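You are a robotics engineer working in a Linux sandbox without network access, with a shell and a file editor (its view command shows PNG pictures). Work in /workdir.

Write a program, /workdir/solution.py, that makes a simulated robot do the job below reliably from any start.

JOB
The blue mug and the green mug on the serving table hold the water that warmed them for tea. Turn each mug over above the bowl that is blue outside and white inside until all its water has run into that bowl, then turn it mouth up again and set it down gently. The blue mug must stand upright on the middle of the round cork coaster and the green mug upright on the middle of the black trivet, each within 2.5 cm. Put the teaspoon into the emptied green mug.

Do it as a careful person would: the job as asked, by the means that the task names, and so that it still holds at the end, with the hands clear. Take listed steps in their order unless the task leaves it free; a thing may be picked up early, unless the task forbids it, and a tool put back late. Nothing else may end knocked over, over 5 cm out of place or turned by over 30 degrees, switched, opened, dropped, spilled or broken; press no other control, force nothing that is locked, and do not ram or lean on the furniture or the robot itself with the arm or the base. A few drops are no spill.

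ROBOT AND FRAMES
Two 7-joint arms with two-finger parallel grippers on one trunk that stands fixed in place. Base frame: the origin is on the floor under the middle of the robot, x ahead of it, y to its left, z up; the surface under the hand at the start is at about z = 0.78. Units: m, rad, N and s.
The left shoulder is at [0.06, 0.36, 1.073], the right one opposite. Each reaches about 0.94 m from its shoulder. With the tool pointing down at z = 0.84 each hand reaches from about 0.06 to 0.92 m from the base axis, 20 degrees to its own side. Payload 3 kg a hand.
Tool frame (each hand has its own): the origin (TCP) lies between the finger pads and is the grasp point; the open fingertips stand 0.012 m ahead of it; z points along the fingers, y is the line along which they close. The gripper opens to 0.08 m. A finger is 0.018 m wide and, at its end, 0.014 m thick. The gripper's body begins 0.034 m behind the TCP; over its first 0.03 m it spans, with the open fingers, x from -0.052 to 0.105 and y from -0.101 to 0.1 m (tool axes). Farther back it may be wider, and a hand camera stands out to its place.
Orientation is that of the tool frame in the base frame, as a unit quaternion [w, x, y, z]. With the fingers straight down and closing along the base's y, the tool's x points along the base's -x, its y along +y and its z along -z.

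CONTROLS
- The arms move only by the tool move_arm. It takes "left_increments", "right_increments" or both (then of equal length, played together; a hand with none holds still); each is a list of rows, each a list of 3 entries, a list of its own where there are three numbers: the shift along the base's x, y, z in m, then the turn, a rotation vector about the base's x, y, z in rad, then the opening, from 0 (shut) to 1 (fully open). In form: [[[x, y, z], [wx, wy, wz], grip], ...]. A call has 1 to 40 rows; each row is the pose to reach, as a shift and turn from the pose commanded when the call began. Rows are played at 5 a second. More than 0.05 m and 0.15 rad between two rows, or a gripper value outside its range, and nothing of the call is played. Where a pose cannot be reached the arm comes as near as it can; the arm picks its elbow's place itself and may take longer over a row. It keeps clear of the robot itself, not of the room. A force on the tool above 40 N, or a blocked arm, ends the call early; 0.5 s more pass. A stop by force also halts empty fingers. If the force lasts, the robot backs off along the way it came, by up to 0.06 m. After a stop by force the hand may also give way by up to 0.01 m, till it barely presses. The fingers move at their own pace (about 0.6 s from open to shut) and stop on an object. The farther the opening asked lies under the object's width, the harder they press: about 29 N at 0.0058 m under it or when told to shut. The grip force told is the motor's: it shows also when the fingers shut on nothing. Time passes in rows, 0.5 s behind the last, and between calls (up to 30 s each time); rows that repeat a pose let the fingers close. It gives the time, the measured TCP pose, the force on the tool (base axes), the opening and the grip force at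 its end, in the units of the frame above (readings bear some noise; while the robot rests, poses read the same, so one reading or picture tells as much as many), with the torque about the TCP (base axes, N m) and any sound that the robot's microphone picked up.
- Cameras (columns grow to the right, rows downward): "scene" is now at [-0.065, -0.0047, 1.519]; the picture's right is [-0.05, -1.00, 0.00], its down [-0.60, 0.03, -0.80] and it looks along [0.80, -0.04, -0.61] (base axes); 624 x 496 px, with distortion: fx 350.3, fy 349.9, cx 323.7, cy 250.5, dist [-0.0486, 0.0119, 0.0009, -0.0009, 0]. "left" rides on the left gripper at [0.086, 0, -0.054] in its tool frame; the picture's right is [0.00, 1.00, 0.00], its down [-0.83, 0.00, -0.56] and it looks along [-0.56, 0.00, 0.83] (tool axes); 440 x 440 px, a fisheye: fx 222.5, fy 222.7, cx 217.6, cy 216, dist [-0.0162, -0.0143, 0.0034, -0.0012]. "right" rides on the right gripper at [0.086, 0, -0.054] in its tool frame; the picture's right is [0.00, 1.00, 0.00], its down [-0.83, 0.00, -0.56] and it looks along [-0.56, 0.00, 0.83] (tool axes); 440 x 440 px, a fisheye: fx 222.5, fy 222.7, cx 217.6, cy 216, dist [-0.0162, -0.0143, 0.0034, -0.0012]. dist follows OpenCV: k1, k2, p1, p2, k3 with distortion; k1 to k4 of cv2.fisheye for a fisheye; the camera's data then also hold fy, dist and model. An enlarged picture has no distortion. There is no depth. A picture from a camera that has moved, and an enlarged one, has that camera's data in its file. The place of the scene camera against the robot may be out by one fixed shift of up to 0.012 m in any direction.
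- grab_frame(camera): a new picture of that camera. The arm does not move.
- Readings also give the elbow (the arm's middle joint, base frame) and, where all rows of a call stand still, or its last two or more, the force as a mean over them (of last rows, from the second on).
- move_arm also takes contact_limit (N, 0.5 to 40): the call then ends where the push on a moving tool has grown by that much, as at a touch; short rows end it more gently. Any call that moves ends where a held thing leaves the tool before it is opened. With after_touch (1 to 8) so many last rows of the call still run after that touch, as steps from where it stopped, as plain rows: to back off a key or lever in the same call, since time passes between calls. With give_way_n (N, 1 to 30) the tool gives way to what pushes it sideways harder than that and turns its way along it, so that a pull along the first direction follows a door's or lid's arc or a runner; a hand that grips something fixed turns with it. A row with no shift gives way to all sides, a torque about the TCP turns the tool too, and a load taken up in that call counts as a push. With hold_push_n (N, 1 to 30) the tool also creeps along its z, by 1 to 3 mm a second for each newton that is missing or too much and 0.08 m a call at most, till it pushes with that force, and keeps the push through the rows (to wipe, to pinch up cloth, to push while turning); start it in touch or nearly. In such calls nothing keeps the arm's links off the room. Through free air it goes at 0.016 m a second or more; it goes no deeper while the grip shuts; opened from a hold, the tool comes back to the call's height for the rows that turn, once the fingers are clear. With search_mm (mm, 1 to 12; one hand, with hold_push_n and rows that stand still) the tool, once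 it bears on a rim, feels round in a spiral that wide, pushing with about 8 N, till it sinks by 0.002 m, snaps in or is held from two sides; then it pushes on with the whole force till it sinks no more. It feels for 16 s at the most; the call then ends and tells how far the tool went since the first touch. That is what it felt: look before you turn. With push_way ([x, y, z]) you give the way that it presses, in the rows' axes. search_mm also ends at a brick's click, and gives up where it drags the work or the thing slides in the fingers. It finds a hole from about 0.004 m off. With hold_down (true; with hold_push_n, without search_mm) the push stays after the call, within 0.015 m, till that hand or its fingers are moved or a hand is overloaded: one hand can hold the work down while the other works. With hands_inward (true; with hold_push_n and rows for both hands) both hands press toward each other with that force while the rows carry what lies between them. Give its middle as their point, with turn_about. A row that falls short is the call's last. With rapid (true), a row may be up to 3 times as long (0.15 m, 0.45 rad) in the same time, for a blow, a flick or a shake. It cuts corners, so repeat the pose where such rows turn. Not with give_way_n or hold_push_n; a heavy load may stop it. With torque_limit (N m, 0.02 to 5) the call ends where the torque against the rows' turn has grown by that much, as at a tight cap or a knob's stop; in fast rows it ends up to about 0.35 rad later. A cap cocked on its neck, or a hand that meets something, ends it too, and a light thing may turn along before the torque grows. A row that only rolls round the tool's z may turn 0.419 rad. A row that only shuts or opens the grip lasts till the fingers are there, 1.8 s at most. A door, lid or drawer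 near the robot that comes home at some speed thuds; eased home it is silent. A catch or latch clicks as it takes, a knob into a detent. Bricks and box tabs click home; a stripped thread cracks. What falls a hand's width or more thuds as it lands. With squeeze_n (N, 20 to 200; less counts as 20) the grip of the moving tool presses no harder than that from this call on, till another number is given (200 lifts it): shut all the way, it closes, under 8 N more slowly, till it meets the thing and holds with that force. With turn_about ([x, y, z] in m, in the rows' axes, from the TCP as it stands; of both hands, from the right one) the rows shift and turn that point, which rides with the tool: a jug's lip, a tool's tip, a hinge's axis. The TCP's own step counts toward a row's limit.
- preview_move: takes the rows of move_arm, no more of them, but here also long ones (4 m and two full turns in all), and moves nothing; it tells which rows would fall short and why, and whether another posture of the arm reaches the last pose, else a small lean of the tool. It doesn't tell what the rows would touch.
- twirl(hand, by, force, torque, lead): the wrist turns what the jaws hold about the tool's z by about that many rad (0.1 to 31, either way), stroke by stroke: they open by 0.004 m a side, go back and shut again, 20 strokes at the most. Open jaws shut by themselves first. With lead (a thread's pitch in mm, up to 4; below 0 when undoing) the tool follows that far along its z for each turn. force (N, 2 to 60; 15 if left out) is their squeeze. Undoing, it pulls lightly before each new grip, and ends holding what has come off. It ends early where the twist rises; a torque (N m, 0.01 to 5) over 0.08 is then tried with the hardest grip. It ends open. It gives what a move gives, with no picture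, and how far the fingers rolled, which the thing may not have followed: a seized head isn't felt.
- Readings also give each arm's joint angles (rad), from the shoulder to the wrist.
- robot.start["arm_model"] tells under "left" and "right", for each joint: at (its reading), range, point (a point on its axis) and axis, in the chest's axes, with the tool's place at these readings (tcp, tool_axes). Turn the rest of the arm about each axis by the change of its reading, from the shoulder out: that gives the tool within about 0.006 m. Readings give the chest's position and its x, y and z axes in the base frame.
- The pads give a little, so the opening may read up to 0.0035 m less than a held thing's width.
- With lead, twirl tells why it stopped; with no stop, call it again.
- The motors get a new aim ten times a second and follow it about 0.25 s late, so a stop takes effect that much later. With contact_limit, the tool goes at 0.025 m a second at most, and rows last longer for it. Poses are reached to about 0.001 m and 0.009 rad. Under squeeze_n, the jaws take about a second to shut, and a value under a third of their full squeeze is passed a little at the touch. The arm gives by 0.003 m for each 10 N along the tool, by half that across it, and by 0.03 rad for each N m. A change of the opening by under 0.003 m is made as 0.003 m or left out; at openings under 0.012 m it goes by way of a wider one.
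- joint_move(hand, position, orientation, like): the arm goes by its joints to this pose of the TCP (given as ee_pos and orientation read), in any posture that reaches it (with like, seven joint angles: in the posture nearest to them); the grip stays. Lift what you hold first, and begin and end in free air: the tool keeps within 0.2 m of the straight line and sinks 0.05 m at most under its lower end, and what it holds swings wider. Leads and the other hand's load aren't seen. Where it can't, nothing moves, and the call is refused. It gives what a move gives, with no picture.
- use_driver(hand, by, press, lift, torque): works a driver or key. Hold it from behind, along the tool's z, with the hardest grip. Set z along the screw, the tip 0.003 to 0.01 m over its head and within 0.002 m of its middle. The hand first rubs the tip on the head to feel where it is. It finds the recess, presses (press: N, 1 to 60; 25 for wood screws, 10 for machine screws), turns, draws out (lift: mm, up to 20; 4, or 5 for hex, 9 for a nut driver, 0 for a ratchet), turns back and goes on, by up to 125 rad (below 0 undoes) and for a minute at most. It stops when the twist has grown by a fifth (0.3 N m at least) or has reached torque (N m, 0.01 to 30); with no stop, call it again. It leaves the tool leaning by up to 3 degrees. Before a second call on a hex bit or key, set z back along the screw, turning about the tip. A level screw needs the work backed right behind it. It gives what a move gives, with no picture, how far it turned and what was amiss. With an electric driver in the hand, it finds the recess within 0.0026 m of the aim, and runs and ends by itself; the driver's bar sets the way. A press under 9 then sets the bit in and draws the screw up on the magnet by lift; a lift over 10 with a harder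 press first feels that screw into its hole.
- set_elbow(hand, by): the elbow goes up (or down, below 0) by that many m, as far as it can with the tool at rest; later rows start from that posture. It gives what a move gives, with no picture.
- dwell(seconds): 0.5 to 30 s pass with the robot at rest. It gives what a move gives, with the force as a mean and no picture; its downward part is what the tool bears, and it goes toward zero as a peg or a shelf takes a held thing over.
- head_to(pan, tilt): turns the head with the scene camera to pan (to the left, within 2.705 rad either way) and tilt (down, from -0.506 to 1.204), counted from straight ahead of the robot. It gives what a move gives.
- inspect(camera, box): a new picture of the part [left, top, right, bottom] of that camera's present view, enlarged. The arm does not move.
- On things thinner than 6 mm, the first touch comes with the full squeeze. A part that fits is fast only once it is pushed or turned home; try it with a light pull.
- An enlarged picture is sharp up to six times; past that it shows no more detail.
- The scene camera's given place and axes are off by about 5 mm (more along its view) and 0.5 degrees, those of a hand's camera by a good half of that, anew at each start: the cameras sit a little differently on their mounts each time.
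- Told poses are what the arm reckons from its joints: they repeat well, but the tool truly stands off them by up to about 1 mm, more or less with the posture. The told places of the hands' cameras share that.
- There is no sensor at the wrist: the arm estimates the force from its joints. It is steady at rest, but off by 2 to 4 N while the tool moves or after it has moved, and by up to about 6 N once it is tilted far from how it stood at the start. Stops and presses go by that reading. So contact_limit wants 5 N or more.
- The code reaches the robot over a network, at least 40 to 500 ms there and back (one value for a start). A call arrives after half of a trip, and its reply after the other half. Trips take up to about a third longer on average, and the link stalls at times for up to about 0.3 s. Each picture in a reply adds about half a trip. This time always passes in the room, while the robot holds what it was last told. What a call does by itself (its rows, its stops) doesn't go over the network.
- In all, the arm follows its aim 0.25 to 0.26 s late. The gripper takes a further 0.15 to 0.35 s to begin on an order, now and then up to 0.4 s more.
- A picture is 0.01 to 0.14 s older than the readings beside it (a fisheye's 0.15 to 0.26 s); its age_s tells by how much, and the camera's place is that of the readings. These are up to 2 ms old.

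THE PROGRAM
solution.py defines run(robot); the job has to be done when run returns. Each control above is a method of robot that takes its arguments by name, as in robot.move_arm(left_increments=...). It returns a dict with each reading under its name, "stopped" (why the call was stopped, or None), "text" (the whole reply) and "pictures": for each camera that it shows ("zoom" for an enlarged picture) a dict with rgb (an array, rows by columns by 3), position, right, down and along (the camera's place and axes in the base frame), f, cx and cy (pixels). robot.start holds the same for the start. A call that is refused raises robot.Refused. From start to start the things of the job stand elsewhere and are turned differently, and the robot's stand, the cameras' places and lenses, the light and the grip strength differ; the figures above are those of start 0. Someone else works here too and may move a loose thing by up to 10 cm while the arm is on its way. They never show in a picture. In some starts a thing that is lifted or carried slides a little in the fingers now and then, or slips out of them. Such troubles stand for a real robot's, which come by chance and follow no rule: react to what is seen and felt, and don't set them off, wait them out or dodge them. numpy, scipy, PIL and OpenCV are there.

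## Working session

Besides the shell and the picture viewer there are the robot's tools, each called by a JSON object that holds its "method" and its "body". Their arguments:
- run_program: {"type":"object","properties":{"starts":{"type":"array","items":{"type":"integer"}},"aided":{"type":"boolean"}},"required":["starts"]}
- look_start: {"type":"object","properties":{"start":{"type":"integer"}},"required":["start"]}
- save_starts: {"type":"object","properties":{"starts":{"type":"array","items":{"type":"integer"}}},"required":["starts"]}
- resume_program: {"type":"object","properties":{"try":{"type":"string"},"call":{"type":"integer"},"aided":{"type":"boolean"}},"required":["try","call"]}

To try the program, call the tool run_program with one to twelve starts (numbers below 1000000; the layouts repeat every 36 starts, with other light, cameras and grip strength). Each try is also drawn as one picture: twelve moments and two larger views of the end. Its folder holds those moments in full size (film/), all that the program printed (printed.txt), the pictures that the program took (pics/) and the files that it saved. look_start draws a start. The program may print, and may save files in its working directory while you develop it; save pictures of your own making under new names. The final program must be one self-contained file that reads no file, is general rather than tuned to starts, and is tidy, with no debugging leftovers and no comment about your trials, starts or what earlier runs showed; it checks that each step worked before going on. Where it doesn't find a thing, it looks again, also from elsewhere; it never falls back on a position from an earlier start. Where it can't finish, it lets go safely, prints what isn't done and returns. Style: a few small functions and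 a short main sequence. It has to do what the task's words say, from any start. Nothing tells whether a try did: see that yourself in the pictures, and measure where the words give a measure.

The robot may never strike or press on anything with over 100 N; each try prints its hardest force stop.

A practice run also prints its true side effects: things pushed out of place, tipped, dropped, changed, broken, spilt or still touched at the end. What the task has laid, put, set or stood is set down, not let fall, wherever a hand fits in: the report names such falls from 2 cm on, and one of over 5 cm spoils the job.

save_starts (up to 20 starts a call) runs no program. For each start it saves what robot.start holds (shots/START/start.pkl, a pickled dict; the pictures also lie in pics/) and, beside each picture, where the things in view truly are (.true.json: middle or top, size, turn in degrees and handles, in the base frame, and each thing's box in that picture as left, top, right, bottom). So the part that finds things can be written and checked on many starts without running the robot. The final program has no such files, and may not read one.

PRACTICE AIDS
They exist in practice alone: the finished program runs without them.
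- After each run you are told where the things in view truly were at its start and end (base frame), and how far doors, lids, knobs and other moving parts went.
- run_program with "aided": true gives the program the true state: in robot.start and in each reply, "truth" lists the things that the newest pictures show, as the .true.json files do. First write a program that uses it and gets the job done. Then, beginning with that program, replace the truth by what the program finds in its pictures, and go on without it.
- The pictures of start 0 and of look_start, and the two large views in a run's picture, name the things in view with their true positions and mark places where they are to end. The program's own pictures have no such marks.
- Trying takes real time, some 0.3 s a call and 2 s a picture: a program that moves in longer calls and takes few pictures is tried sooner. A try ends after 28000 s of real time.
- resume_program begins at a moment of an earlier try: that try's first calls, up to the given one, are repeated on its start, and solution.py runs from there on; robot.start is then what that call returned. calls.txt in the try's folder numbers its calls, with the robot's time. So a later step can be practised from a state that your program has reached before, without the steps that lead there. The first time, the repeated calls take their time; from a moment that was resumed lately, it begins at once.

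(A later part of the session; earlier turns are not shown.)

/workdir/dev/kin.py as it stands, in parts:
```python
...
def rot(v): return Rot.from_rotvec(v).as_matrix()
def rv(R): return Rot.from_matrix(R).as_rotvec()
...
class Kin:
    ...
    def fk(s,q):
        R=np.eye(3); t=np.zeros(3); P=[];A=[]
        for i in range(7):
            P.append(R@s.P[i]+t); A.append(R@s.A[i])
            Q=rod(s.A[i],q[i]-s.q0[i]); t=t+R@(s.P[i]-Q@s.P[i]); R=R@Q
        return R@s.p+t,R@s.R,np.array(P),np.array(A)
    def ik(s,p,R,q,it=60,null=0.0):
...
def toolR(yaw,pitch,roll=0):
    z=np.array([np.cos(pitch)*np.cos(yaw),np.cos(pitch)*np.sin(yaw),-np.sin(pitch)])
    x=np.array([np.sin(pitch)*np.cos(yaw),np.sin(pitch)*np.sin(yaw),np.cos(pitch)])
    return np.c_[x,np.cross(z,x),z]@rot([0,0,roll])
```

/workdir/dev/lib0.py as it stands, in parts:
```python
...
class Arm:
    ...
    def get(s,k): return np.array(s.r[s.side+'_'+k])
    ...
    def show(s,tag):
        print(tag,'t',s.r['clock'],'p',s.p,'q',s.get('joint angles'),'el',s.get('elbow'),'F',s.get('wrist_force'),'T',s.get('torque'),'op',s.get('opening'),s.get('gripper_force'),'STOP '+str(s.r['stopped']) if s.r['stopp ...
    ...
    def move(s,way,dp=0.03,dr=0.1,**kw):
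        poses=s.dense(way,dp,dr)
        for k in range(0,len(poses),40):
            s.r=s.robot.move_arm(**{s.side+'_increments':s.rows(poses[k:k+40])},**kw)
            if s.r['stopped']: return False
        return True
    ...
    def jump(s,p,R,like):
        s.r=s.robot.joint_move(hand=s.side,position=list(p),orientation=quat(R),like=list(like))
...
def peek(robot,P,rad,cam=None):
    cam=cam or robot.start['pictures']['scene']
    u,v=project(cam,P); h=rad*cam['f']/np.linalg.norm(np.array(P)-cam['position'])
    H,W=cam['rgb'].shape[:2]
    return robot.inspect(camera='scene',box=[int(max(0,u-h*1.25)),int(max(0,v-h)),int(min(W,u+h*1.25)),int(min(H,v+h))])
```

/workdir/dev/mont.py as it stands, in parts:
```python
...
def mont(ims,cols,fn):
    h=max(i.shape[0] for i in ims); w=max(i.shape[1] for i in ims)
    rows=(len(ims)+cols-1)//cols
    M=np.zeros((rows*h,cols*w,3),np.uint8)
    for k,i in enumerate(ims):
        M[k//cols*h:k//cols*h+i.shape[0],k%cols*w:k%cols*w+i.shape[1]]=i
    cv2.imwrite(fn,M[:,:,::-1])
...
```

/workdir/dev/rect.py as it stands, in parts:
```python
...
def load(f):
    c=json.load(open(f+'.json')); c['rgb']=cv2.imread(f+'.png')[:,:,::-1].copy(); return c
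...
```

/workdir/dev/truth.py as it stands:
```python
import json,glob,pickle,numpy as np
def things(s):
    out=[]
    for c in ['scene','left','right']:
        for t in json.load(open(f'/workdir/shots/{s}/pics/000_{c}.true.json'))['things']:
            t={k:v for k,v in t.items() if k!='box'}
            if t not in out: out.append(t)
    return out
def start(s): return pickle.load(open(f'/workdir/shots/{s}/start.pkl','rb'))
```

View /workdir/dev/v.png

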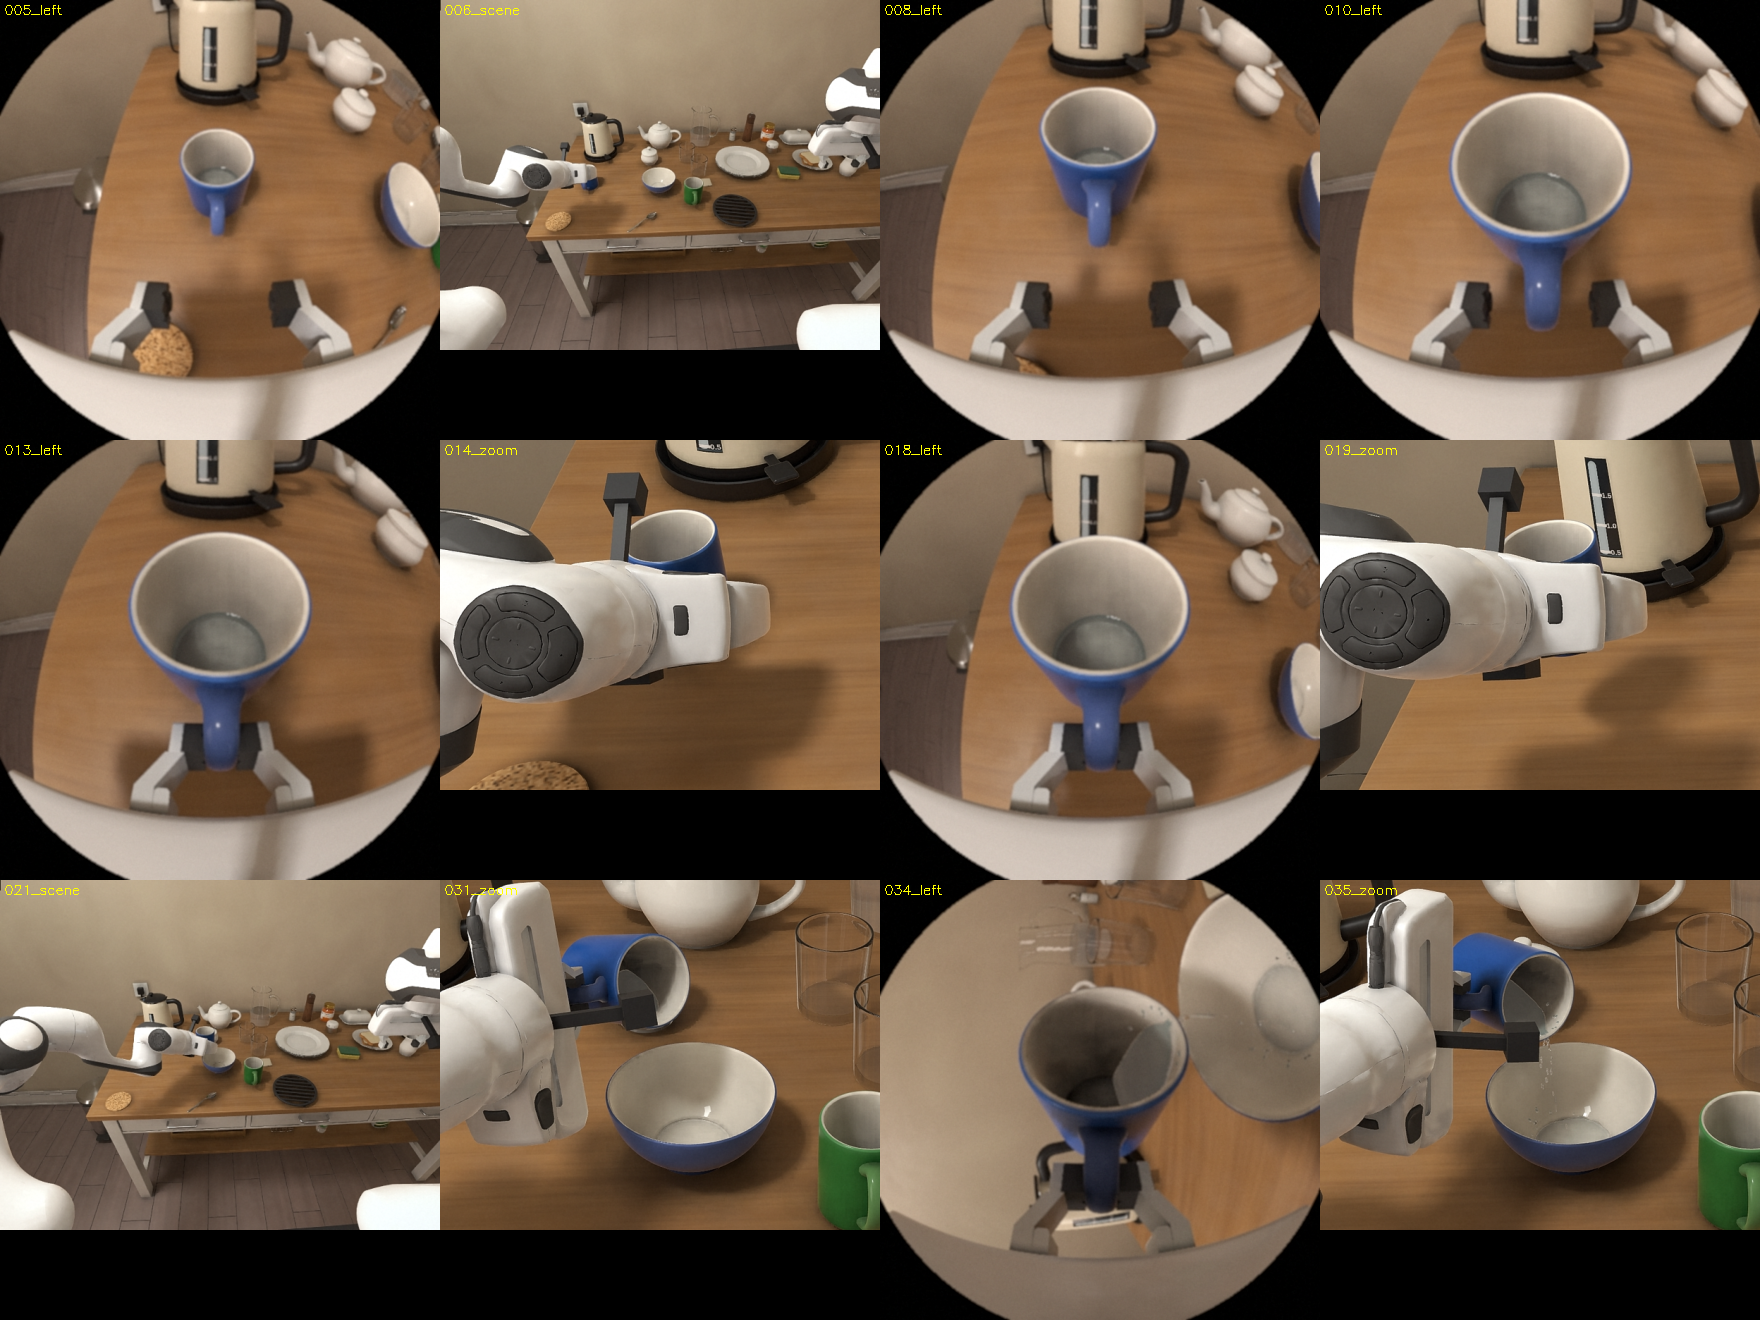

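```bash
cd /workdir/dev; cat > k2.py <<'E'
from kin import *; from truth import *
np.set_printoptions(precision=3,suppress=True,linewidth=200)
st=start(0); K=Kin(st,'left')
Q=np.array([[-1.054,0.581,1.108,2.135,-2.386,0.394,-1.159],[-0.908,0.845,0.977,2.005,-2.534,0.504,-1.176],[-0.778,1.,0.892,1.787,-2.546,0.478,-1.236],[-0.829,0.785,0.942,1.847,-2.292,0.389,-1.356],[-0.45,0.958,0.932,1.634,-2.152,0.297,-1.684],[-0.38,0.984,0.859,1.463,-2.566,0.197,-1.974],[-0.386,1.009,0.894,1.452,-2.864,0.244,-2.068],[-0.583,1.319,1.211,1.513,-2.862,0.386,-2.744]])
for a,b in zip(Q,Q[1:]):
    p0,R0=K.fk(a)[:2]; p1,R1=K.fk(b)[:2]; q=a
    for f in np.linspace(0,1,30)[1:]:
        q,ok=K.ik(p0+f*(p1-p0),rot(f*rv(R1@R0.T))@R0,q)
    print(p1,q-b,ok)
E
python3 k2.py
```

```text
[0.725 0.313 0.883] [ 0.001 -0.001 -0.001 -0.    -0.    -0.001  0.002] True
[0.776 0.311 0.85 ] [-0.009  0.009  0.011  0.002  0.001  0.006 -0.013] True
[0.774 0.311 0.948] [ 0.008 -0.007 -0.01  -0.002 -0.001 -0.006  0.009] True
[0.769 0.071 0.947] [ 0.004 -0.004 -0.006 -0.001 -0.    -0.004  0.006] True
[0.803 0.086 0.955] [ 0.004 -0.004 -0.006 -0.001 -0.003 -0.002  0.009] True
[0.809 0.086 0.952] [-0.037  0.039  0.051  0.008  0.037  0.014 -0.093] True
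[0.811 0.086 0.947] [-0.04   0.108  0.083  0.014  0.03   0.031 -0.161] True
```

```bash
cd /workdir/dev; cat > k3.py <<'E'
from kin import *; from truth import *
np.set_printoptions(precision=3,suppress=True,linewidth=200)
st=start(0)
for side,s in (('left',1),('right',-1)):
    K=Kin(st,side)
    for like in ([-1.0,0.5,0.7,2.1,-2.0,0.4,-1.2],[-1.2,0.6,0.9,2.1,-2.0,0.4,-1.6]):
      for p in ([0.55,0.62,1.08],[0.6,0.6,1.08]):
        q,ok=K.ik(np.array(p)*[1,s,1],toolR(0,np.radians(35)),like); P=K.fk(q)[2]; print(side,q,ok,P[3],P[4])
E
python3 k3.py
cat > e2.py <<'E'
import pickle
def run(robot):
    out=[]
    for side,s in (('left',1),('right',-1)):
        A=Arm(robot,side)
        A.jump(np.array([0.6,0.6*s,1.08]),toolR(0,np.radians(35)),[-1.2,0.6,0.9,2.1,-2.0,0.4,-1.6]); A.show(side)
    r=robot.head_to(pan=0,tilt=0.72)
    r=robot.grab_frame(camera='scene'); cam=r['pictures']['scene']; out.append((cam,r.get('truth')))
    for y in (0.36,0,-0.36):
        r=peek(robot,[0.76,y,0.8],0.2,cam); out.append((r['pictures']['zoom'],r.get('truth')))
    for c in ('left','right'):
        r=robot.grab_frame(camera=c); out.append((r['pictures'][c],r.get('truth')))
    pickle.dump(out,open('d.pkl','wb'))
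E
cat kin.py lib0.py e2.py > ../solution.py
```

```text
left [-1.185  0.126  0.59   2.081 -2.22  -0.2   -1.346] False [0.143 0.442 1.378] [0.448 0.637 1.224]
left [-1.779  0.482  1.287  1.958 -2.703 -0.268 -1.101] True [0.103 0.539 1.342] [0.453 0.678 1.231]
left [-2.042  0.478  1.387  2.102 -2.427 -0.308 -1.473] True [0.06  0.538 1.347] [0.385 0.708 1.206]
left [-1.771  0.424  1.185  2.035 -2.254 -0.288 -1.556] True [0.104 0.53  1.348] [0.431 0.688 1.2  ]
right [-1.185  0.126  0.591  2.08  -2.22  -0.2   -1.346] False [ 0.143 -0.443  1.378] [ 0.448 -0.637  1.224]
right [-1.777  0.481  1.287  1.959 -2.702 -0.267 -1.102] True [ 0.103 -0.54   1.342] [ 0.453 -0.679  1.231]
right [-2.041  0.478  1.387  2.103 -2.427 -0.307 -1.473] True [ 0.06  -0.538  1.347] [ 0.385 -0.708  1.206]
right [-1.769  0.424  1.186  2.036 -2.253 -0.286 -1.556] True [ 0.103 -0.531  1.348] [ 0.431 -0.688  1.2  ]
```

{"method": "run_program", "body": {"starts": [0,5], "aided": true}}

```text
start 0: the program ran to its end; ended at 12 s after 9 calls; force stops 0; side effects: none; picture: runs/005_start0/film.png
truly, at the start (base frame, m): mug middle [0.823, 0.312, 0.827], turned 180.0 degrees; slop bowl middle [0.804, -0.01, 0.814], turned 93.0 degrees; coaster top [0.62, 0.394, 0.786], turned 99.0 degrees; mug middle [0.705, -0.154, 0.827], turned 180.0 degrees; trivet top [0.641, -0.318, 0.798], turned 79.0 degrees; teaspoon middle [0.599, 0.06, 0.787], turned -52.0 degrees; trivet middle [0.641, -0.318, 0.789], turned 79.0 degrees; coaster middle [0.62, 0.394, 0.783], turned 99.0 degrees; tea bag middle [0.833, -0.172, 0.784]; tea bag middle [0.834, -0.234, 0.784]; tumbler middle [0.91, -0.205, 0.826], turned -90.0 degrees
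truly, at the end (base frame, m): mug middle [0.823, 0.312, 0.827], turned 180.0 degrees; slop bowl middle [0.804, -0.01, 0.814], turned 93.0 degrees; coaster top [0.62, 0.394, 0.786], turned 99.0 degrees; mug middle [0.705, -0.154, 0.827], turned 180.0 degrees; trivet top [0.641, -0.318, 0.798], turned 79.0 degrees; teaspoon middle [0.599, 0.06, 0.787], turned -52.0 degrees; coaster middle [0.62, 0.394, 0.783], turned 99.0 degrees; sponge middle [0.875, -0.65, 0.796]; trivet middle [0.641, -0.318, 0.789], turned 79.0 degrees
left t 4.0 p [0.6  0.6  1.08] q [-1.761  0.394  1.143  2.082 -2.056 -0.304 -1.752] el [0.105 0.524 1.352] F [0.5 0.2 1.4] T [ 0.12  0.34 -0.01] op 0.08 0.0 
right t 8.1 p [ 0.599 -0.6    1.079] q [-1.768  0.396  1.152  2.079 -2.077 -0.3   -1.73 ] el [ 0.104 -0.525  1.352] F [2.6 1.8 0. ] T [-0.01  0.29 -0.25] op 0.08 0.0

start 5: the program ran to its end; ended at 15 s after 9 calls; force stops 0; side effects: none; picture: runs/005_start5/film.png
truly, at the start (base frame, m): mug middle [0.955, 0.405, 0.827], turned 180.0 degrees; slop bowl middle [0.694, 0.195, 0.814], turned -113.0 degrees; coaster top [0.719, 0.41, 0.786], turned -166.0 degrees; mug middle [0.629, -0.132, 0.827], turned 180.0 degrees; trivet top [0.646, -0.401, 0.798], turned 39.0 degrees; teaspoon middle [0.712, 0.035, 0.787], turned 0.0 degrees; trivet middle [0.646, -0.401, 0.789], turned 39.0 degrees; tea bag middle [0.834, -0.234, 0.784]; tea bag middle [0.833, -0.172, 0.784]
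truly, at the end (base frame, m): mug middle [0.955, 0.405, 0.827], turned 180.0 degrees; slop bowl middle [0.694, 0.195, 0.814], turned -113.0 degrees; coaster top [0.719, 0.41, 0.786], turned -166.0 degrees; mug middle [0.629, -0.132, 0.827], turned 180.0 degrees; trivet top [0.646, -0.401, 0.798], turned 39.0 degrees; teaspoon middle [0.712, 0.035, 0.787], turned 0.0 degrees; trivet middle [0.646, -0.401, 0.789], turned 39.0 degrees; coaster middle [0.719, 0.41, 0.783], turned -166.0 degrees; sponge middle [0.875, -0.65, 0.796]
left t 3.9 p [0.6  0.6  1.08] q [-1.74   0.374  1.117  2.079 -2.047 -0.318 -1.749] el [0.108 0.52  1.354] F [-0.4  0.2  1.2] T [-0.26  0.06 -0.04] op 0.08 0.1 
right t 8.2 p [ 0.6  -0.6   1.08] q [-1.778  0.405  1.166  2.08  -2.08  -0.291 -1.731] el [ 0.102 -0.527  1.351] F [0.5 2.3 0.5] T [-0.07 -0.01 -0.06] op 0.08 0.0
```

```bash
cd /workdir/dev; ls ../runs/005_start0; cat > vis.py <<'E'
import numpy as np, cv2
def project(c,P):
    d=np.asarray(P,float)-c['position']; x,y,z=d@c['right'],d@c['down'],d@c['along']
    if c.get('model')=='fisheye':
        r=np.hypot(x,y); t=np.arctan2(r,z); k=c['dist']; g=t*(1+k[0]*t**2+k[1]*t**4+k[2]*t**6+k[3]*t**8)/np.maximum(r,1e-9); x,y=x*g,y*g
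    else:
        x,y=x/z,y/z
        if 'dist' in c:
            k=c['dist']; r=x*x+y*y; g=1+k[0]*r+k[1]*r*r+k[4]*r**3
            x,y=x*g+2*k[2]*x*y+k[3]*(r+2*x*x),y*g+k[2]*(r+2*y*y)+2*k[3]*x*y
    return np.stack([c['cx']+c['f']*x,c['cy']+c.get('fy',c['f'])*y],-1)
def plan(c,z,res=0.002,x=(1.3,0.45),y=(0.7,-0.75)):
    X,Y=np.meshgrid(np.arange(x[0],x[1],-res),np.arange(y[0],y[1],-res),indexing='ij')
    uv=project(c,np.stack([X,Y,X*0+z],-1)).astype(np.float32)
    return cv2.remap(c['rgb'],uv[...,0],uv[...,1],cv2.INTER_LINEAR)
E
python3 -c "
import pickle; from vis import *; from mont import mont
ims=[]
for s in (0,5):
    d=pickle.load(open(f'../runs/005_start{s}/d.pkl','rb'))
    ims.append(d[0][0]['rgb'])
    ims.append(plan(d[0][0],0.785,0.0025))
    P=0
    for k in (1,3,2):
        p=plan(d[k][0],0.785,0.0025); P=np.where(p.sum(2,keepdims=True)>0,p,P)
    ims.append(P.astype(np.uint8))
mont(ims,3,'v.png')
"
```

```text
calls.txt
d.pkl
film
film.png
pics
printed.txt
solution.py
```

View /workdir/dev/v.png

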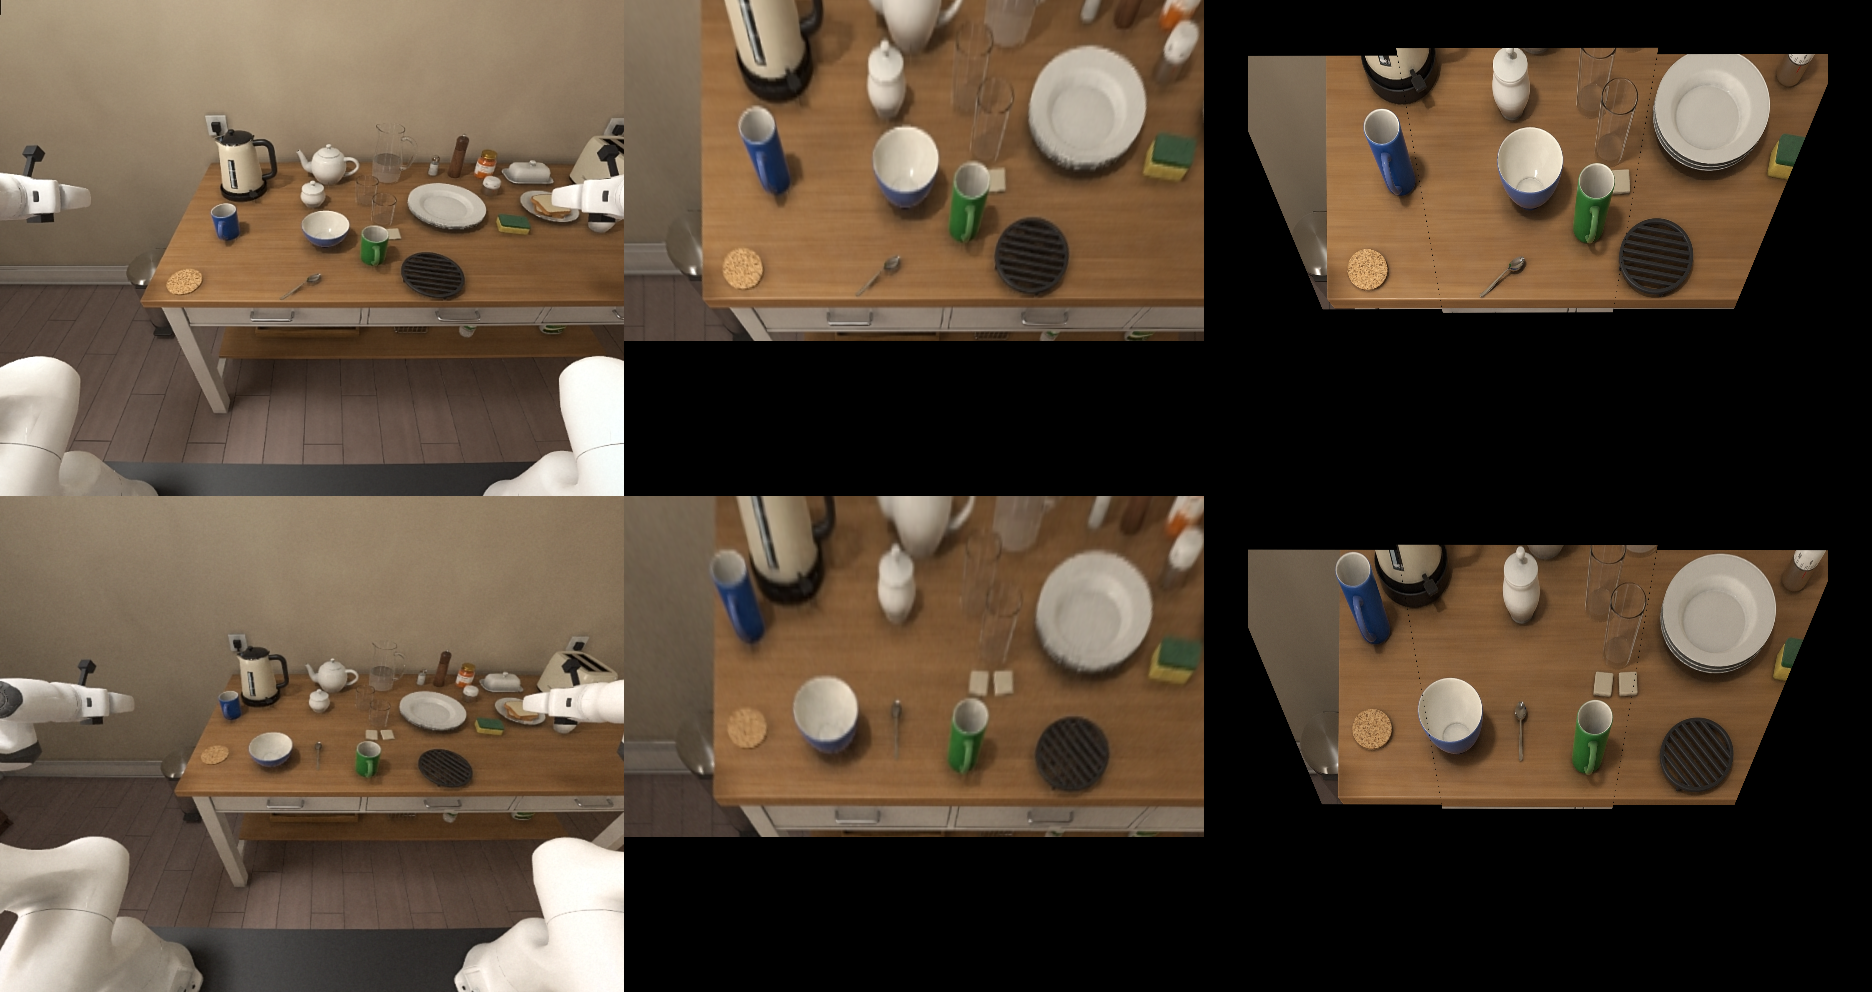

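```bash
cd /workdir/dev; cat > k4.py <<'E'
from kin import *; from truth import *
import sys,time
np.set_printoptions(precision=2,suppress=True,linewidth=200)
st=start(0); KK={1:Kin(st,'left'),-1:Kin(st,'right')}
def follow(K,q,way):
    qs=[q]
    for p1,R1 in way:
        p0,R0=K.fk(q)[:2]; w=rv(R1@R0.T); n=int(max(np.linalg.norm(p1-p0)/0.03,np.linalg.norm(w)/0.15))+1
        for f in np.arange(1,n+1)/n:
            q,ok=K.ik(p0+f*(p1-p0),rot(f*w)@R0,q,it=12)
            if not ok or np.abs(q-qs[-1]).max()>0.7: return None
            qs.append(q)
    return np.array(qs)
def marg(K,qs): return np.minimum(qs-K.lo,K.hi-qs).min(0)
def pour(bowl,a,head,sense,T=150,p0=None):
    R=toolR(0,a); Mt=R.T; rim=R.T@np.array([0.066,0,0.026]); way=[]
    for u in np.linspace(0,1,13):
        Rt=toolR(head,a+(np.radians(180-T)-2*a)*u**3,sense*u*np.radians(175)); ax=Rt@Mt[:,2]
        d=np.array([0,0,-1.])+ax*ax[2] if u>0 else Rt[:,1]*sense; d/=np.linalg.norm(d)
        way.append((np.r_[bowl[:2],0.885+0.095*max(0,ax[2])+0.04*max(0,-ax[2])]-d*0.039-Rt@rim,Rt))
    return way
if __name__=='__main__':
  a=np.radians(float(sys.argv[1]))
  for s in range(36):
    T=things(s); mugs=sorted([t['centre'] for t in T if t['name']=='mug'],key=lambda c:-c[1]); bowl=[t['centre'] for t in T if t['name']=='slop bowl'][0]
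    line=f'{s:2d} '
    for sg,m in zip((1,-1),mugs):
        K=KK[sg]; g=np.array([m[0]+0.018-0.066,m[1],0.849]); R=toolR(0,a)
        q=np.array([-1.761,0.394,1.143,2.082,-2.056,-0.304,-1.752])
        q,ok=K.ik(g+[-0.04,0,0.12],R,[-0.8,0.9,0.9,1.8,-2.0,0.4,-1.7])
        qs=follow(K,q,[(g-0.05*R[:,2],R),(g,R),(g+[0,0,0.11],R)]) if ok else None
        if qs is None: line+=' GRASP FAIL'.ljust(60); continue
        line+=f' g{marg(K,qs).min():.2f} '
        az=np.arctan2(bowl[1]-0.36*sg,bowl[0]-0.06)
        for sense in (-sg,sg):
            for dh in (-30,-15,0,15,30,45):
                w=follow(K,qs[-1],pour(bowl,a,az+sg*np.radians(dh),sense))
                line+='  --' if w is None else f' {marg(K,w).min()*100:3.0f}'
            line+=' |'
    print(line)
E
time python3 k4.py 35
```

```text
 0  g0.32    4  --  --  --  --   7 |  --  --  --   5   6  -- | g0.40    3  --  --  --  --   6 |  --  --  --   5   3  -- |
 1  g0.25   --  --  --  --  --   7 |  --  --  --   5   3  -- | g0.15   --  --  --  --  --  -- |  --  --  --   3  --  -- |
 2  g0.42    3  --  --  --  --  -- |  --  --  --  --  --  -- | g0.17   --  --  --  --  --  -- |  --  --  --   7   3  -- |
 3  g0.35    4  --  --  --  --   5 |  --  --  --   6   3  -- | g0.11   --   4  --  --  --  -- |  --  --  --   6   3  -- |
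 4  g0.50    4  --  --  --  --  -- |  --  --  --  --  --  -- | g0.36   --  --  --  --  --  -- |  --  --  --   5   4  -- |
 5  g0.39   --  --  --  --  --   5 |  --  --  --  10  10   3 | g0.44   --  --  --  --  --   8 |  --  --  --   5   4  -- |
 6  g0.39   --  --  --  --  --   8 |  --  --  --   7   3  -- | g0.47    3  --  --  --  --  -- |  --  --  --   4   4  -- |
 7  g0.28    3  --  --  --  --  -- |  --  --  --   5   3  -- | g0.46   --  --  --  --  --   6 |  --  --  --   5   3  -- |
 8  g0.39   --  --  --  --  --   4 |  --  --  --   6   4  -- | g0.49   --  --  --  --   3  -- |  --  --  --   4   3  -- |
 9  g0.44   --  --  --  --  --  11 |  --  --  --   6   4  -- | g0.40    7   3  --  --  --  -- |  --  --  --   5   3  -- |
10  g0.03    7  --  --  --  --   5 |  --  --  --   6   5  -- | g0.51    3  --  --  --  --  -- |  --  --  --  --  --  -- |
11  g0.45   --  --  --  --  --   7 |  --  --  --   8   5   3 | g0.36    5  --  --  --  --  -- |  --  --  --   4   3  -- |
12  g0.15   --  --  --  --  --   6 |  --  --  --   6   3  -- | g0.39    3   4  --  --  --  -- |  --  --  --   3   3  -- |
13  g0.34    7   5  --  --  --  -- |  --  --  --   4   3  -- | g0.41   --  --  --  --  --  -- |  --  --  --  --  --  -- |
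14  g0.27   --  --  --  --  --   5 |  --  --  --   6   4  -- | g0.32    4  --  --  --  --  -- |  --  --  --  --  --  -- |
15  g0.36    4  --  --  --  --  -- |  --  --  --   6   4  -- | g0.36    7  --  --  --  --  -- |  --  --  --  --  --  -- |
16  g0.40   --  --  --  --  --  11 |  --  --  --   6   3  -- | g0.38    3  --  --  --  --  -- |  --  --  --   4   3  -- |
17  g0.47   --  --  --  --  --  -- |  --  --  --   5   3  -- | g0.40   --  --  --  --  --   7 |  --  --  --   5   3  -- |
18  g0.45    5  --  --  --  --   3 |  --  --  --   6   5  -- | g0.45   --  --  --  --  --  -- |  --  --  --   4   4  -- |
19  g0.23    4  --  --  --  --   8 |  --  --  --   6   4  -- | g0.33    7  --  --  --  --  -- |  --  --  --  --  --  -- |
20  g0.31   --  --  --  --  --  -- |  --  --  --   5   5  -- | g0.49    3  --  --  --  --  -- |  --  --  --   4   4  -- |
21  g0.37    4  --  --  --   3  -- |  --  --  --   6   3  -- | g0.42    5  --  --  --  --  -- |  --  --  --  --  --  -- |
22  g0.40    4  --  --  --  --  -- |  --  --  --   5   3  -- | g0.30   --  --  --  --  --  -- |  --  --  --   6   5  -- |
23  g0.38    3  --  --  --  --  -- |  --  --  --   6   4  -- | g0.33    7  --  --  --  --  -- |  --  --  --  --  --  -- |
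24  g0.40    4  --  --  --  --  -- |  --  --  --   6   3  -- | g0.43    3  --  --  --  --  -- |  --  --  --  --  --  -- |
25  g0.32    3  --  --  --  --   5 |  --  --  --   6   5  -- | g0.56    5  --  --  --  --  -- |  --  --  --  --  --  -- |
26  g0.42    6  --  --  --  --  -- |  --  --  --   4   3  -- | g0.59   --  --  --  --  --  -- |  --  --  --  --  --  -- |
27  g0.18   --  --  --  --  --   8 |  --  --  --   7   4   3 | g0.25    3  --  --  --  --  -- |  --  --  --  --  --  -- |
28  g0.45   --  --  --  --  --  -- |  --  --  --   5   3  -- | g0.41   --  --  --  --  --  -- |  --  --  --   5   3  -- |
29  g0.35   --  --  --  --  --   7 |  --  --  --   7   5  -- | g0.48    6  --  --  --  --  -- |  --  --  --  --  --  -- |
30  g0.31   --  --  --  --  --   6 |  --  --  --   5   3  -- | g0.37    3  --  --  --  --  -- |  --  --  --   5   5  -- |
31  g0.45   --  --  --  --  --  11 |  --  --  --   6   3  -- | g0.44    4  --  --  --   3  -- |  --  --  --   4   4  -- |
32  g0.41    7   4  --  --  --  -- |  --  --  --   4   3  -- | g0.62    5  --  --  --  --  -- |  --  --  --   5   3  -- |
33  g0.13    3  --  --  --  --   7 |  --  --  --   6   3  -- | g0.49    4  --  --  --  --  -- |  --  --  --   4   3  -- |
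34  g0.42   --  --  --  --  --  10 |  --  --  --   6   4  -- | g0.48    4  --  --  --  --  -- |  --  --  --  --  --  -- |
35  g0.31    4  --  --  --  --  10 |  --  --  --   6   6  -- | g0.31   --   3  --  --  --  -- |  --  --  --   5   3  -- |
real	0m16.849s
user	0m16.914s
sys	0m0.056s
```

```bash
cd /workdir/dev; cat > k5.py <<'E'
from k4 import *
rng=np.random.default_rng(0)
K=KK[1]
def pour2(bowl,a,h0,h1,sense,T,pw,fe):
    R=toolR(0,a); Mt=R.T; rim=R.T@np.array([0.066,0,0.026]); way=[]
    ps=np.radians(np.arange(50,-50,-1)); pe=ps[np.argmax(np.sin(a)*np.sin(ps)+np.cos(a)*np.cos(ps)*np.cos(fe)<np.cos(np.radians(T)))]
    for u in np.linspace(0,1,11):
        Rt=toolR(h0+(h1-h0)*u,a+(pe-a)*u**pw,sense*u*fe); ax=Rt@Mt[:,2]
        d=np.array([0,0,-1.])+ax*ax[2] if u>0 else Rt[:,1]*sense; d/=np.linalg.norm(d)
        way.append((np.r_[bowl[:2],0.885+0.095*max(0,ax[2])+0.04*max(0,-ax[2])]-d*0.039-Rt@rim,Rt))
    return way
a=np.radians(float(sys.argv[1])); T=float(sys.argv[2])
for bowl in ([0.7,0.2],[0.83,0.1],[0.9,-0.1],[0.87,-0.17],[0.955,-0.09]):
    az=np.arctan2(bowl[1]-0.36,bowl[0]-0.06); res=[]
    for t in range(700):
        h0,h1=rng.uniform(-.9,1.0,2); h1=h0+h1*0.6; sense=rng.choice([-1,1]); pw=rng.choice([1,2,3]); fe=rng.uniform(2.7,3.14)
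        way=pour2(bowl,a,az+h0,az+h1,sense,T,pw,fe)
        q,ok=K.ik(*way[0],[rng.uniform(-1,.8),1,rng.uniform(-.5,1.3),1.5,rng.uniform(-2.8,2.8),.3,rng.uniform(-3.6,2)],it=25)
        if not ok: continue
        w=follow(K,q,way)
        if w is not None: res.append((marg(K,w).min(),marg(K,w).argmin()+1,sense,np.degrees(h0).round(),np.degrees(h1).round(),pw,round(fe,1),w[0],w[-1]))
    res.sort(key=lambda r:-r[0]); print(bowl,len(res))
    for r in res[:6]: print('   %.2f j%d s%d h %d %d pw%d fe%.1f'%r[:7],r[7],r[8])
E
python3 k5.py 35 145 & python3 k5.py 25 145 > o2; wait; echo; cat o2
```

```text
[0.7, 0.2] 155
   1.05 j4 s1 h -51 -70 pw2 fe2.9 [-0.1   0.39  0.08  1.99  1.34  0.85  0.98] [-0.48  0.66  0.33  1.8   1.4   1.55 -2.13]
   0.95 j2 s1 h -46 -77 pw2 fe2.9 [-0.2   0.36  0.22  2.04  1.39  0.74  0.97] [-0.59  0.78  0.49  1.65  1.2   1.54 -2.05]
   0.94 j2 s1 h -47 -66 pw1 fe2.8 [-0.48  0.41  0.52  2.04  1.27  0.66  1.  ] [-0.91  0.79  0.85  1.89  1.21  1.23 -2.1 ]
   0.83 j4 s1 h -23 -46 pw1 fe3.1 [-0.48  0.3   0.64  2.17  1.95  0.31  0.72] [-0.54  0.37  0.43  2.21  1.83  1.25 -2.62]
   0.80 j4 s1 h -25 -42 pw3 fe3.1 [-0.68  0.37  0.86  2.16  1.85  0.27  0.73] [-0.97  0.49  0.92  2.24  1.8   1.03 -2.68]
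   0.71 j4 s1 h -19 -36 pw2 fe3.0 [-0.24  0.25  0.4   2.18  2.09  0.33  0.69] [-0.25  0.26  0.18  2.33  2.11  1.24 -2.61]
[0.83, 0.1] 155
   0.83 j7 s1 h -41 -43 pw3 fe3.0 [ 0.33  0.73 -0.25  1.49  1.48  0.82  1.24] [ 0.06  0.66  0.01  1.69  2.01  1.21 -2.27]
   0.82 j2 s1 h -34 -51 pw2 fe2.9 [0.11 0.67 0.1  1.58 1.4  0.54 1.25] [-0.35  0.84  0.5   1.53  1.61  1.11 -2.11]
   0.81 j7 s1 h -36 -37 pw2 fe2.9 [0.06 0.68 0.15 1.57 1.34 0.56 1.26] [-0.39  0.73  0.58  1.73  1.93  0.95 -2.37]
   0.70 j2 s1 h -50 -56 pw3 fe2.9 [0.1  0.81 0.02 1.34 1.19 0.89 1.28] [-0.37  0.9   0.54  1.44  1.45  1.14 -2.09]
   0.69 j2 s1 h -41 -60 pw1 fe3.0 [0.04 0.72 0.15 1.5  1.24 0.66 1.28] [-0.4   0.95  0.6   1.38  1.31  1.14 -2.12]
   0.63 j5 s1 h -39 -24 pw1 fe2.8 [-0.11  0.73  0.36  1.54  1.13  0.54  1.32] [-0.62  0.83  0.92  1.83  2.24  0.74 -2.77]
[0.9, -0.1] 46
   0.48 j7 s1 h 39 18 pw1 fe2.9 [ 0.61  1.03 -0.07  1.   -1.08  0.63 -1.62] [ 0.98  1.1  -0.72  1.08 -2.21  0.43 -3.17]
   0.42 j7 s1 h 26 27 pw1 fe2.8 [ 0.61  0.99 -0.19  1.11 -1.    0.32 -1.76] [ 1.06  1.21 -0.84  1.06 -1.81  0.56 -3.23]
   0.34 j7 s1 h 45 19 pw3 fe2.8 [ 0.48  1.12  0.28  0.86 -1.35  0.89 -1.56] [ 0.69  0.97 -0.19  1.17 -2.47  0.73 -3.19]
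   0.33 j7 s1 h 45 16 pw2 fe3.0 [ 0.51  1.11  0.22  0.86 -1.29  0.87 -1.56] [ 0.73  0.97 -0.28  1.14 -2.46  0.58 -3.32]
   0.31 j5 s1 h 19 21 pw3 fe2.7 [ 0.15  1.07  0.54  1.08 -1.63  0.47 -1.77] [ 0.58  0.98  0.01  1.18 -2.55  0.87 -3.21]
   0.30 j7 s1 h 44 24 pw2 fe2.9 [ 0.87  1.14 -0.53  0.94 -0.54  0.63 -1.74] [ 1.09  1.24 -1.    1.05 -1.75  0.35 -3.33]
[0.87, -0.17] 35
   0.47 j2 s1 h 30 14 pw2 fe2.7 [ 0.68  1.04 -0.15  1.01 -0.98  0.43 -1.76] [ 1.12  1.24 -0.9   1.05 -2.3   0.51 -2.64]
   0.39 j5 s1 h 41 16 pw2 fe2.8 [ 0.57  1.13  0.21  0.84 -1.28  0.79 -1.63] [ 0.85  1.04 -0.37  1.08 -2.47  0.62 -3.07]
   0.36 j2 s-1 h 2 -29 pw3 fe2.9 [ 0.74  1.11 -0.19  1.06  0.09  0.04 -3.02] [-0.02  1.36  1.14  0.96  1.3   0.35 -2.72]
   0.27 j7 s1 h 29 26 pw3 fe2.7 [ 0.94  1.12 -0.61  1.08 -0.33  0.27 -2.06] [ 1.2   1.41 -1.19  0.98 -1.5   0.39 -3.14]
   0.27 j5 s1 h 35 10 pw1 fe2.9 [ 0.53  1.07  0.19  0.94 -1.3   0.66 -1.65] [ 0.94  1.07 -0.56  1.05 -2.59  0.47 -2.91]
   0.27 j7 s-1 h 0 -24 pw1 fe3.1 [ 0.76  1.1  -0.18  1.06  0.41  0.04 -3.37] [-0.01  1.34  1.15  0.97  1.47  0.25 -2.65]
[0.955, -0.09] 0

[0.7, 0.2] 144
   1.04 j4 s1 h -51 -70 pw2 fe2.9 [-0.22  0.43  0.17  1.99  1.48  0.96  0.83] [-0.44  0.57  0.31  1.83  1.33  1.43 -2.09]
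   0.99 j2 s1 h -47 -66 pw1 fe2.8 [-0.61  0.46  0.62  2.04  1.43  0.75  0.82] [-0.89  0.69  0.83  1.92  1.16  1.15 -2.05]
   0.98 j4 s1 h -46 -77 pw2 fe2.9 [-0.3   0.39  0.27  2.05  1.55  0.86  0.8 ] [-0.53  0.68  0.42  1.69  1.16  1.48 -2.03]
   0.93 j4 s1 h -41 -63 pw2 fe2.8 [-0.29  0.36  0.29  2.1   1.67  0.79  0.76] [-0.47  0.5   0.34  1.97  1.46  1.35 -2.13]
   0.76 j4 s1 h -38 -39 pw3 fe2.8 [-0.73  0.44  0.78  2.13  1.63  0.59  0.71] [-0.86  0.37  0.83  2.28  1.9   0.97 -2.38]
   0.72 j4 s1 h -31 -37 pw2 fe3.1 [ 0.35  0.3  -0.34  2.2   1.99  0.82  0.72] [ 0.45  0.23 -0.51  2.32  2.06  1.17 -2.5 ]
[0.83, 0.1] 174
   0.90 j2 s1 h -36 -37 pw2 fe2.9 [-0.08  0.71  0.31  1.58  1.55  0.58  0.99] [-0.26  0.64  0.45  1.74  1.89  0.83 -2.23]
   0.90 j2 s1 h -41 -43 pw3 fe3.0 [ 0.2   0.73 -0.11  1.52  1.64  0.85  1.05] [ 0.15  0.61 -0.07  1.7   1.91  1.07 -2.16]
   0.89 j2 s1 h -28 -45 pw3 fe2.8 [-0.15  0.69  0.44  1.63  1.71  0.4   0.87] [-0.39  0.75  0.58  1.65  1.63  0.89 -2.08]
   0.87 j2 s1 h -34 -51 pw2 fe2.9 [0.09 0.67 0.09 1.6  1.69 0.64 0.98] [-0.07  0.72  0.15  1.56  1.68  1.13 -2.01]
   0.76 j2 s1 h -50 -56 pw3 fe2.9 [0.05 0.82 0.05 1.36 1.39 0.95 1.11] [-0.18  0.78  0.3   1.47  1.47  1.13 -2.01]
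   0.76 j2 s1 h -41 -60 pw1 fe3.0 [-0.08  0.75  0.27  1.51  1.43  0.7   1.06] [-0.32  0.86  0.5   1.4   1.26  1.08 -2.03]
[0.9, -0.1] 102
   0.49 j7 s1 h 21 14 pw3 fe2.9 [ 0.81  1.09 -0.65  1.11 -1.1   0.03 -1.39] [ 0.99  1.18 -0.9   0.96 -2.22  0.15 -2.94]
   0.40 j5 s1 h 8 13 pw3 fe2.9 [ 0.24  1.1   0.27  0.94 -1.9   0.11 -1.46] [ 0.69  0.98 -0.28  1.06 -2.46  0.35 -3.24]
   0.40 j2 s1 h 32 15 pw3 fe2.8 [ 1.    1.16 -0.82  1.16 -0.64  0.21 -1.58] [ 1.07  1.33 -1.19  0.92 -2.02  0.05 -2.81]
   0.36 j6 s1 h 0 14 pw3 fe2.8 [ 0.4   1.15 -0.13  0.95 -1.04 -0.21 -2.07] [ 0.95  1.1  -0.72  1.04 -2.31  0.3  -2.92]
   0.36 j2 s1 h -13 -15 pw2 fe3.1 [0.49 1.12 0.   0.9  1.55 0.21 1.49] [ 0.32  0.97  0.28  1.04  2.26  0.31 -2.53]
   0.34 j5 s1 h 40 14 pw2 fe2.8 [ 0.39  1.07  0.38  1.02 -1.74  0.85 -1.34] [ 0.6   0.95 -0.1   1.12 -2.52  0.5  -3.25]
[0.87, -0.17] 70
   0.51 j5 s1 h 30 14 pw2 fe2.7 [ 0.67  1.04 -0.14  1.02 -1.42  0.44 -1.37] [ 0.98  1.13 -0.66  0.99 -2.36  0.37 -2.84]
   0.39 j5 s1 h 35 10 pw1 fe2.9 [ 0.61  1.06  0.04  0.98 -1.5   0.61 -1.37] [ 0.84  1.08 -0.49  0.89 -2.47  0.2  -3.1 ]
   0.39 j6 s-1 h 2 -29 pw3 fe2.9 [ 0.78  1.18 -0.2   1.03  0.34 -0.18 -3.24] [ 0.03  1.29  1.05  0.97  1.1   0.26 -2.43]
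   0.36 j7 s1 h 41 16 pw2 fe2.8 [ 0.6   1.11  0.16  0.9  -1.53  0.78 -1.39] [ 0.77  1.03 -0.28  1.   -2.33  0.41 -3.29]
   0.35 j5 s1 h 31 13 pw3 fe2.8 [ 0.42  1.07  0.36  1.02 -1.8   0.64 -1.38] [ 0.67  1.   -0.1   1.03 -2.51  0.46 -3.24]
   0.35 j5 s1 h 32 11 pw1 fe2.8 [ 0.47  1.06  0.28  1.01 -1.73  0.64 -1.37] [ 0.77  1.03 -0.31  0.97 -2.52  0.32 -3.14]
[0.955, -0.09] 0
```

```bash
cd /workdir/dev
cat > c1.py <<'E'
from truth import *; from vis import *
np.set_printoptions(precision=2,suppress=True,linewidth=200)
def samp(c,P):
    uv=project(c,np.array(P,float).reshape(1,-1,3)).astype(np.float32); return cv2.remap(c['rgb'],uv[...,0],uv[...,1],cv2.INTER_LINEAR)[0].astype(float)
def feat(x): x=np.log(x+6); return np.array([x[...,2]-x[...,0],x[...,1]-x[...,0],x.mean(-1)]).T
rng=np.random.default_rng(0); out={}
for s in range(36):
    c=start(s)['pictures']['scene']; T=things(s)
    w=np.median(samp(c,np.c_[rng.uniform(.62,.9,500),rng.uniform(-.5,.3,500),np.full(500,.78)]),0); out.setdefault('wood abs',[]).append(feat(w))
    mugs=sorted([t['centre'] for t in T if t['name']=='mug'],key=lambda c:-c[1])
    def add(n,P,r):
        out.setdefault(n,[]).append(feat(np.median(samp(c,np.array(P)+np.c_[rng.uniform(-r,r,(50,2)),np.zeros(50)]),0))-feat(w))
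    add('blue',mugs[0],.015); add('green',mugs[1],.015); add('inside',np.array(mugs[1])+[.018,0,.048],.015)
    for t in T:
        if t['name'] in('coaster','trivet') and 'centre' in t: add(t['name'],t['centre'],.025)
        if t['name']=='slop bowl': add('bowl in',np.array(t['centre'])+[0,0,.034],.04); add('bowl out',np.array(t['centre'])+[-.066,0,.005],.005)
for k,v in out.items(): print(k.ljust(9),np.min(v,0),np.median(v,0),np.max(v,0))
E
python3 c1.py
```

```text
wood abs  [-1.   -0.42  4.07] [-0.78 -0.33  4.38] [-0.6  -0.22  4.77]
blue      [ 1.19  0.41 -1.  ] [ 1.7   0.73 -0.7 ] [ 1.92  0.91 -0.01]
green     [ 0.25  0.55 -1.09] [ 0.6   0.8  -0.39] [ 0.75  1.09 -0.05]
inside    [ 0.48  0.2  -0.03] [0.58 0.25 0.29] [0.63 0.28 0.66]
bowl in   [0.53 0.22 0.65] [0.59 0.26 0.75] [0.63 0.28 0.87]
bowl out  [ 0.18  0.01 -1.09] [ 0.78  0.21 -0.46] [ 1.18  0.42 -0.  ]
trivet    [ 0.18  0.03 -1.04] [ 0.32  0.09 -0.81] [ 0.44  0.16 -0.52]
coaster   [ 0.01 -0.01  0.16] [0.07 0.04 0.45] [0.1  0.07 0.52]
```

```bash
cd /workdir/dev; cat > e3.py <<'E'
def run(robot):
    L=Arm(robot,'left'); Rr=Arm(robot,'right')
    L.move([(np.array([0.55,0.25,1.1]),L.R)])
    Rr.r=L.r
    Rr.jump(np.array([0.55,-0.1,1.1]),toolR(np.pi/2,np.radians(0)),[0,0.5,0.3,2,-1.5,1.5,-1]); Rr.show('r')
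    r=robot.grab_frame(camera='right'); L.r=r; print(L.p,L.R)
    u,v=project(r['pictures']['right'],L.p+[0,0,0.1]); robot.inspect(camera='right',box=[int(u-110),max(0,int(v-110)),int(u+110),int(v+110)])
    sp=np.array([0.599,0.06,0.787]); h=np.radians(-52+90)
    R=toolR(h,np.radians(15)); Rr.r=r
    Rr.jump(sp-R[:,2]*0.2+[0,0,0.2],R,[-0.8,0.9,1.1,2.4,-2.4,1.0,-0.8]); Rr.show('r')
    Rr.move([(sp-R[:,2]*0.2+[0,0,-0.03],R)])
    r=robot.grab_frame(camera='right'); u,v=project(r['pictures']['right'],sp); robot.inspect(camera='right',box=[int(u-70),int(v-70),int(u+70),int(v+70)])
E
cat kin.py lib0.py e3.py > ../solution.py
```

```text
(no output)
```

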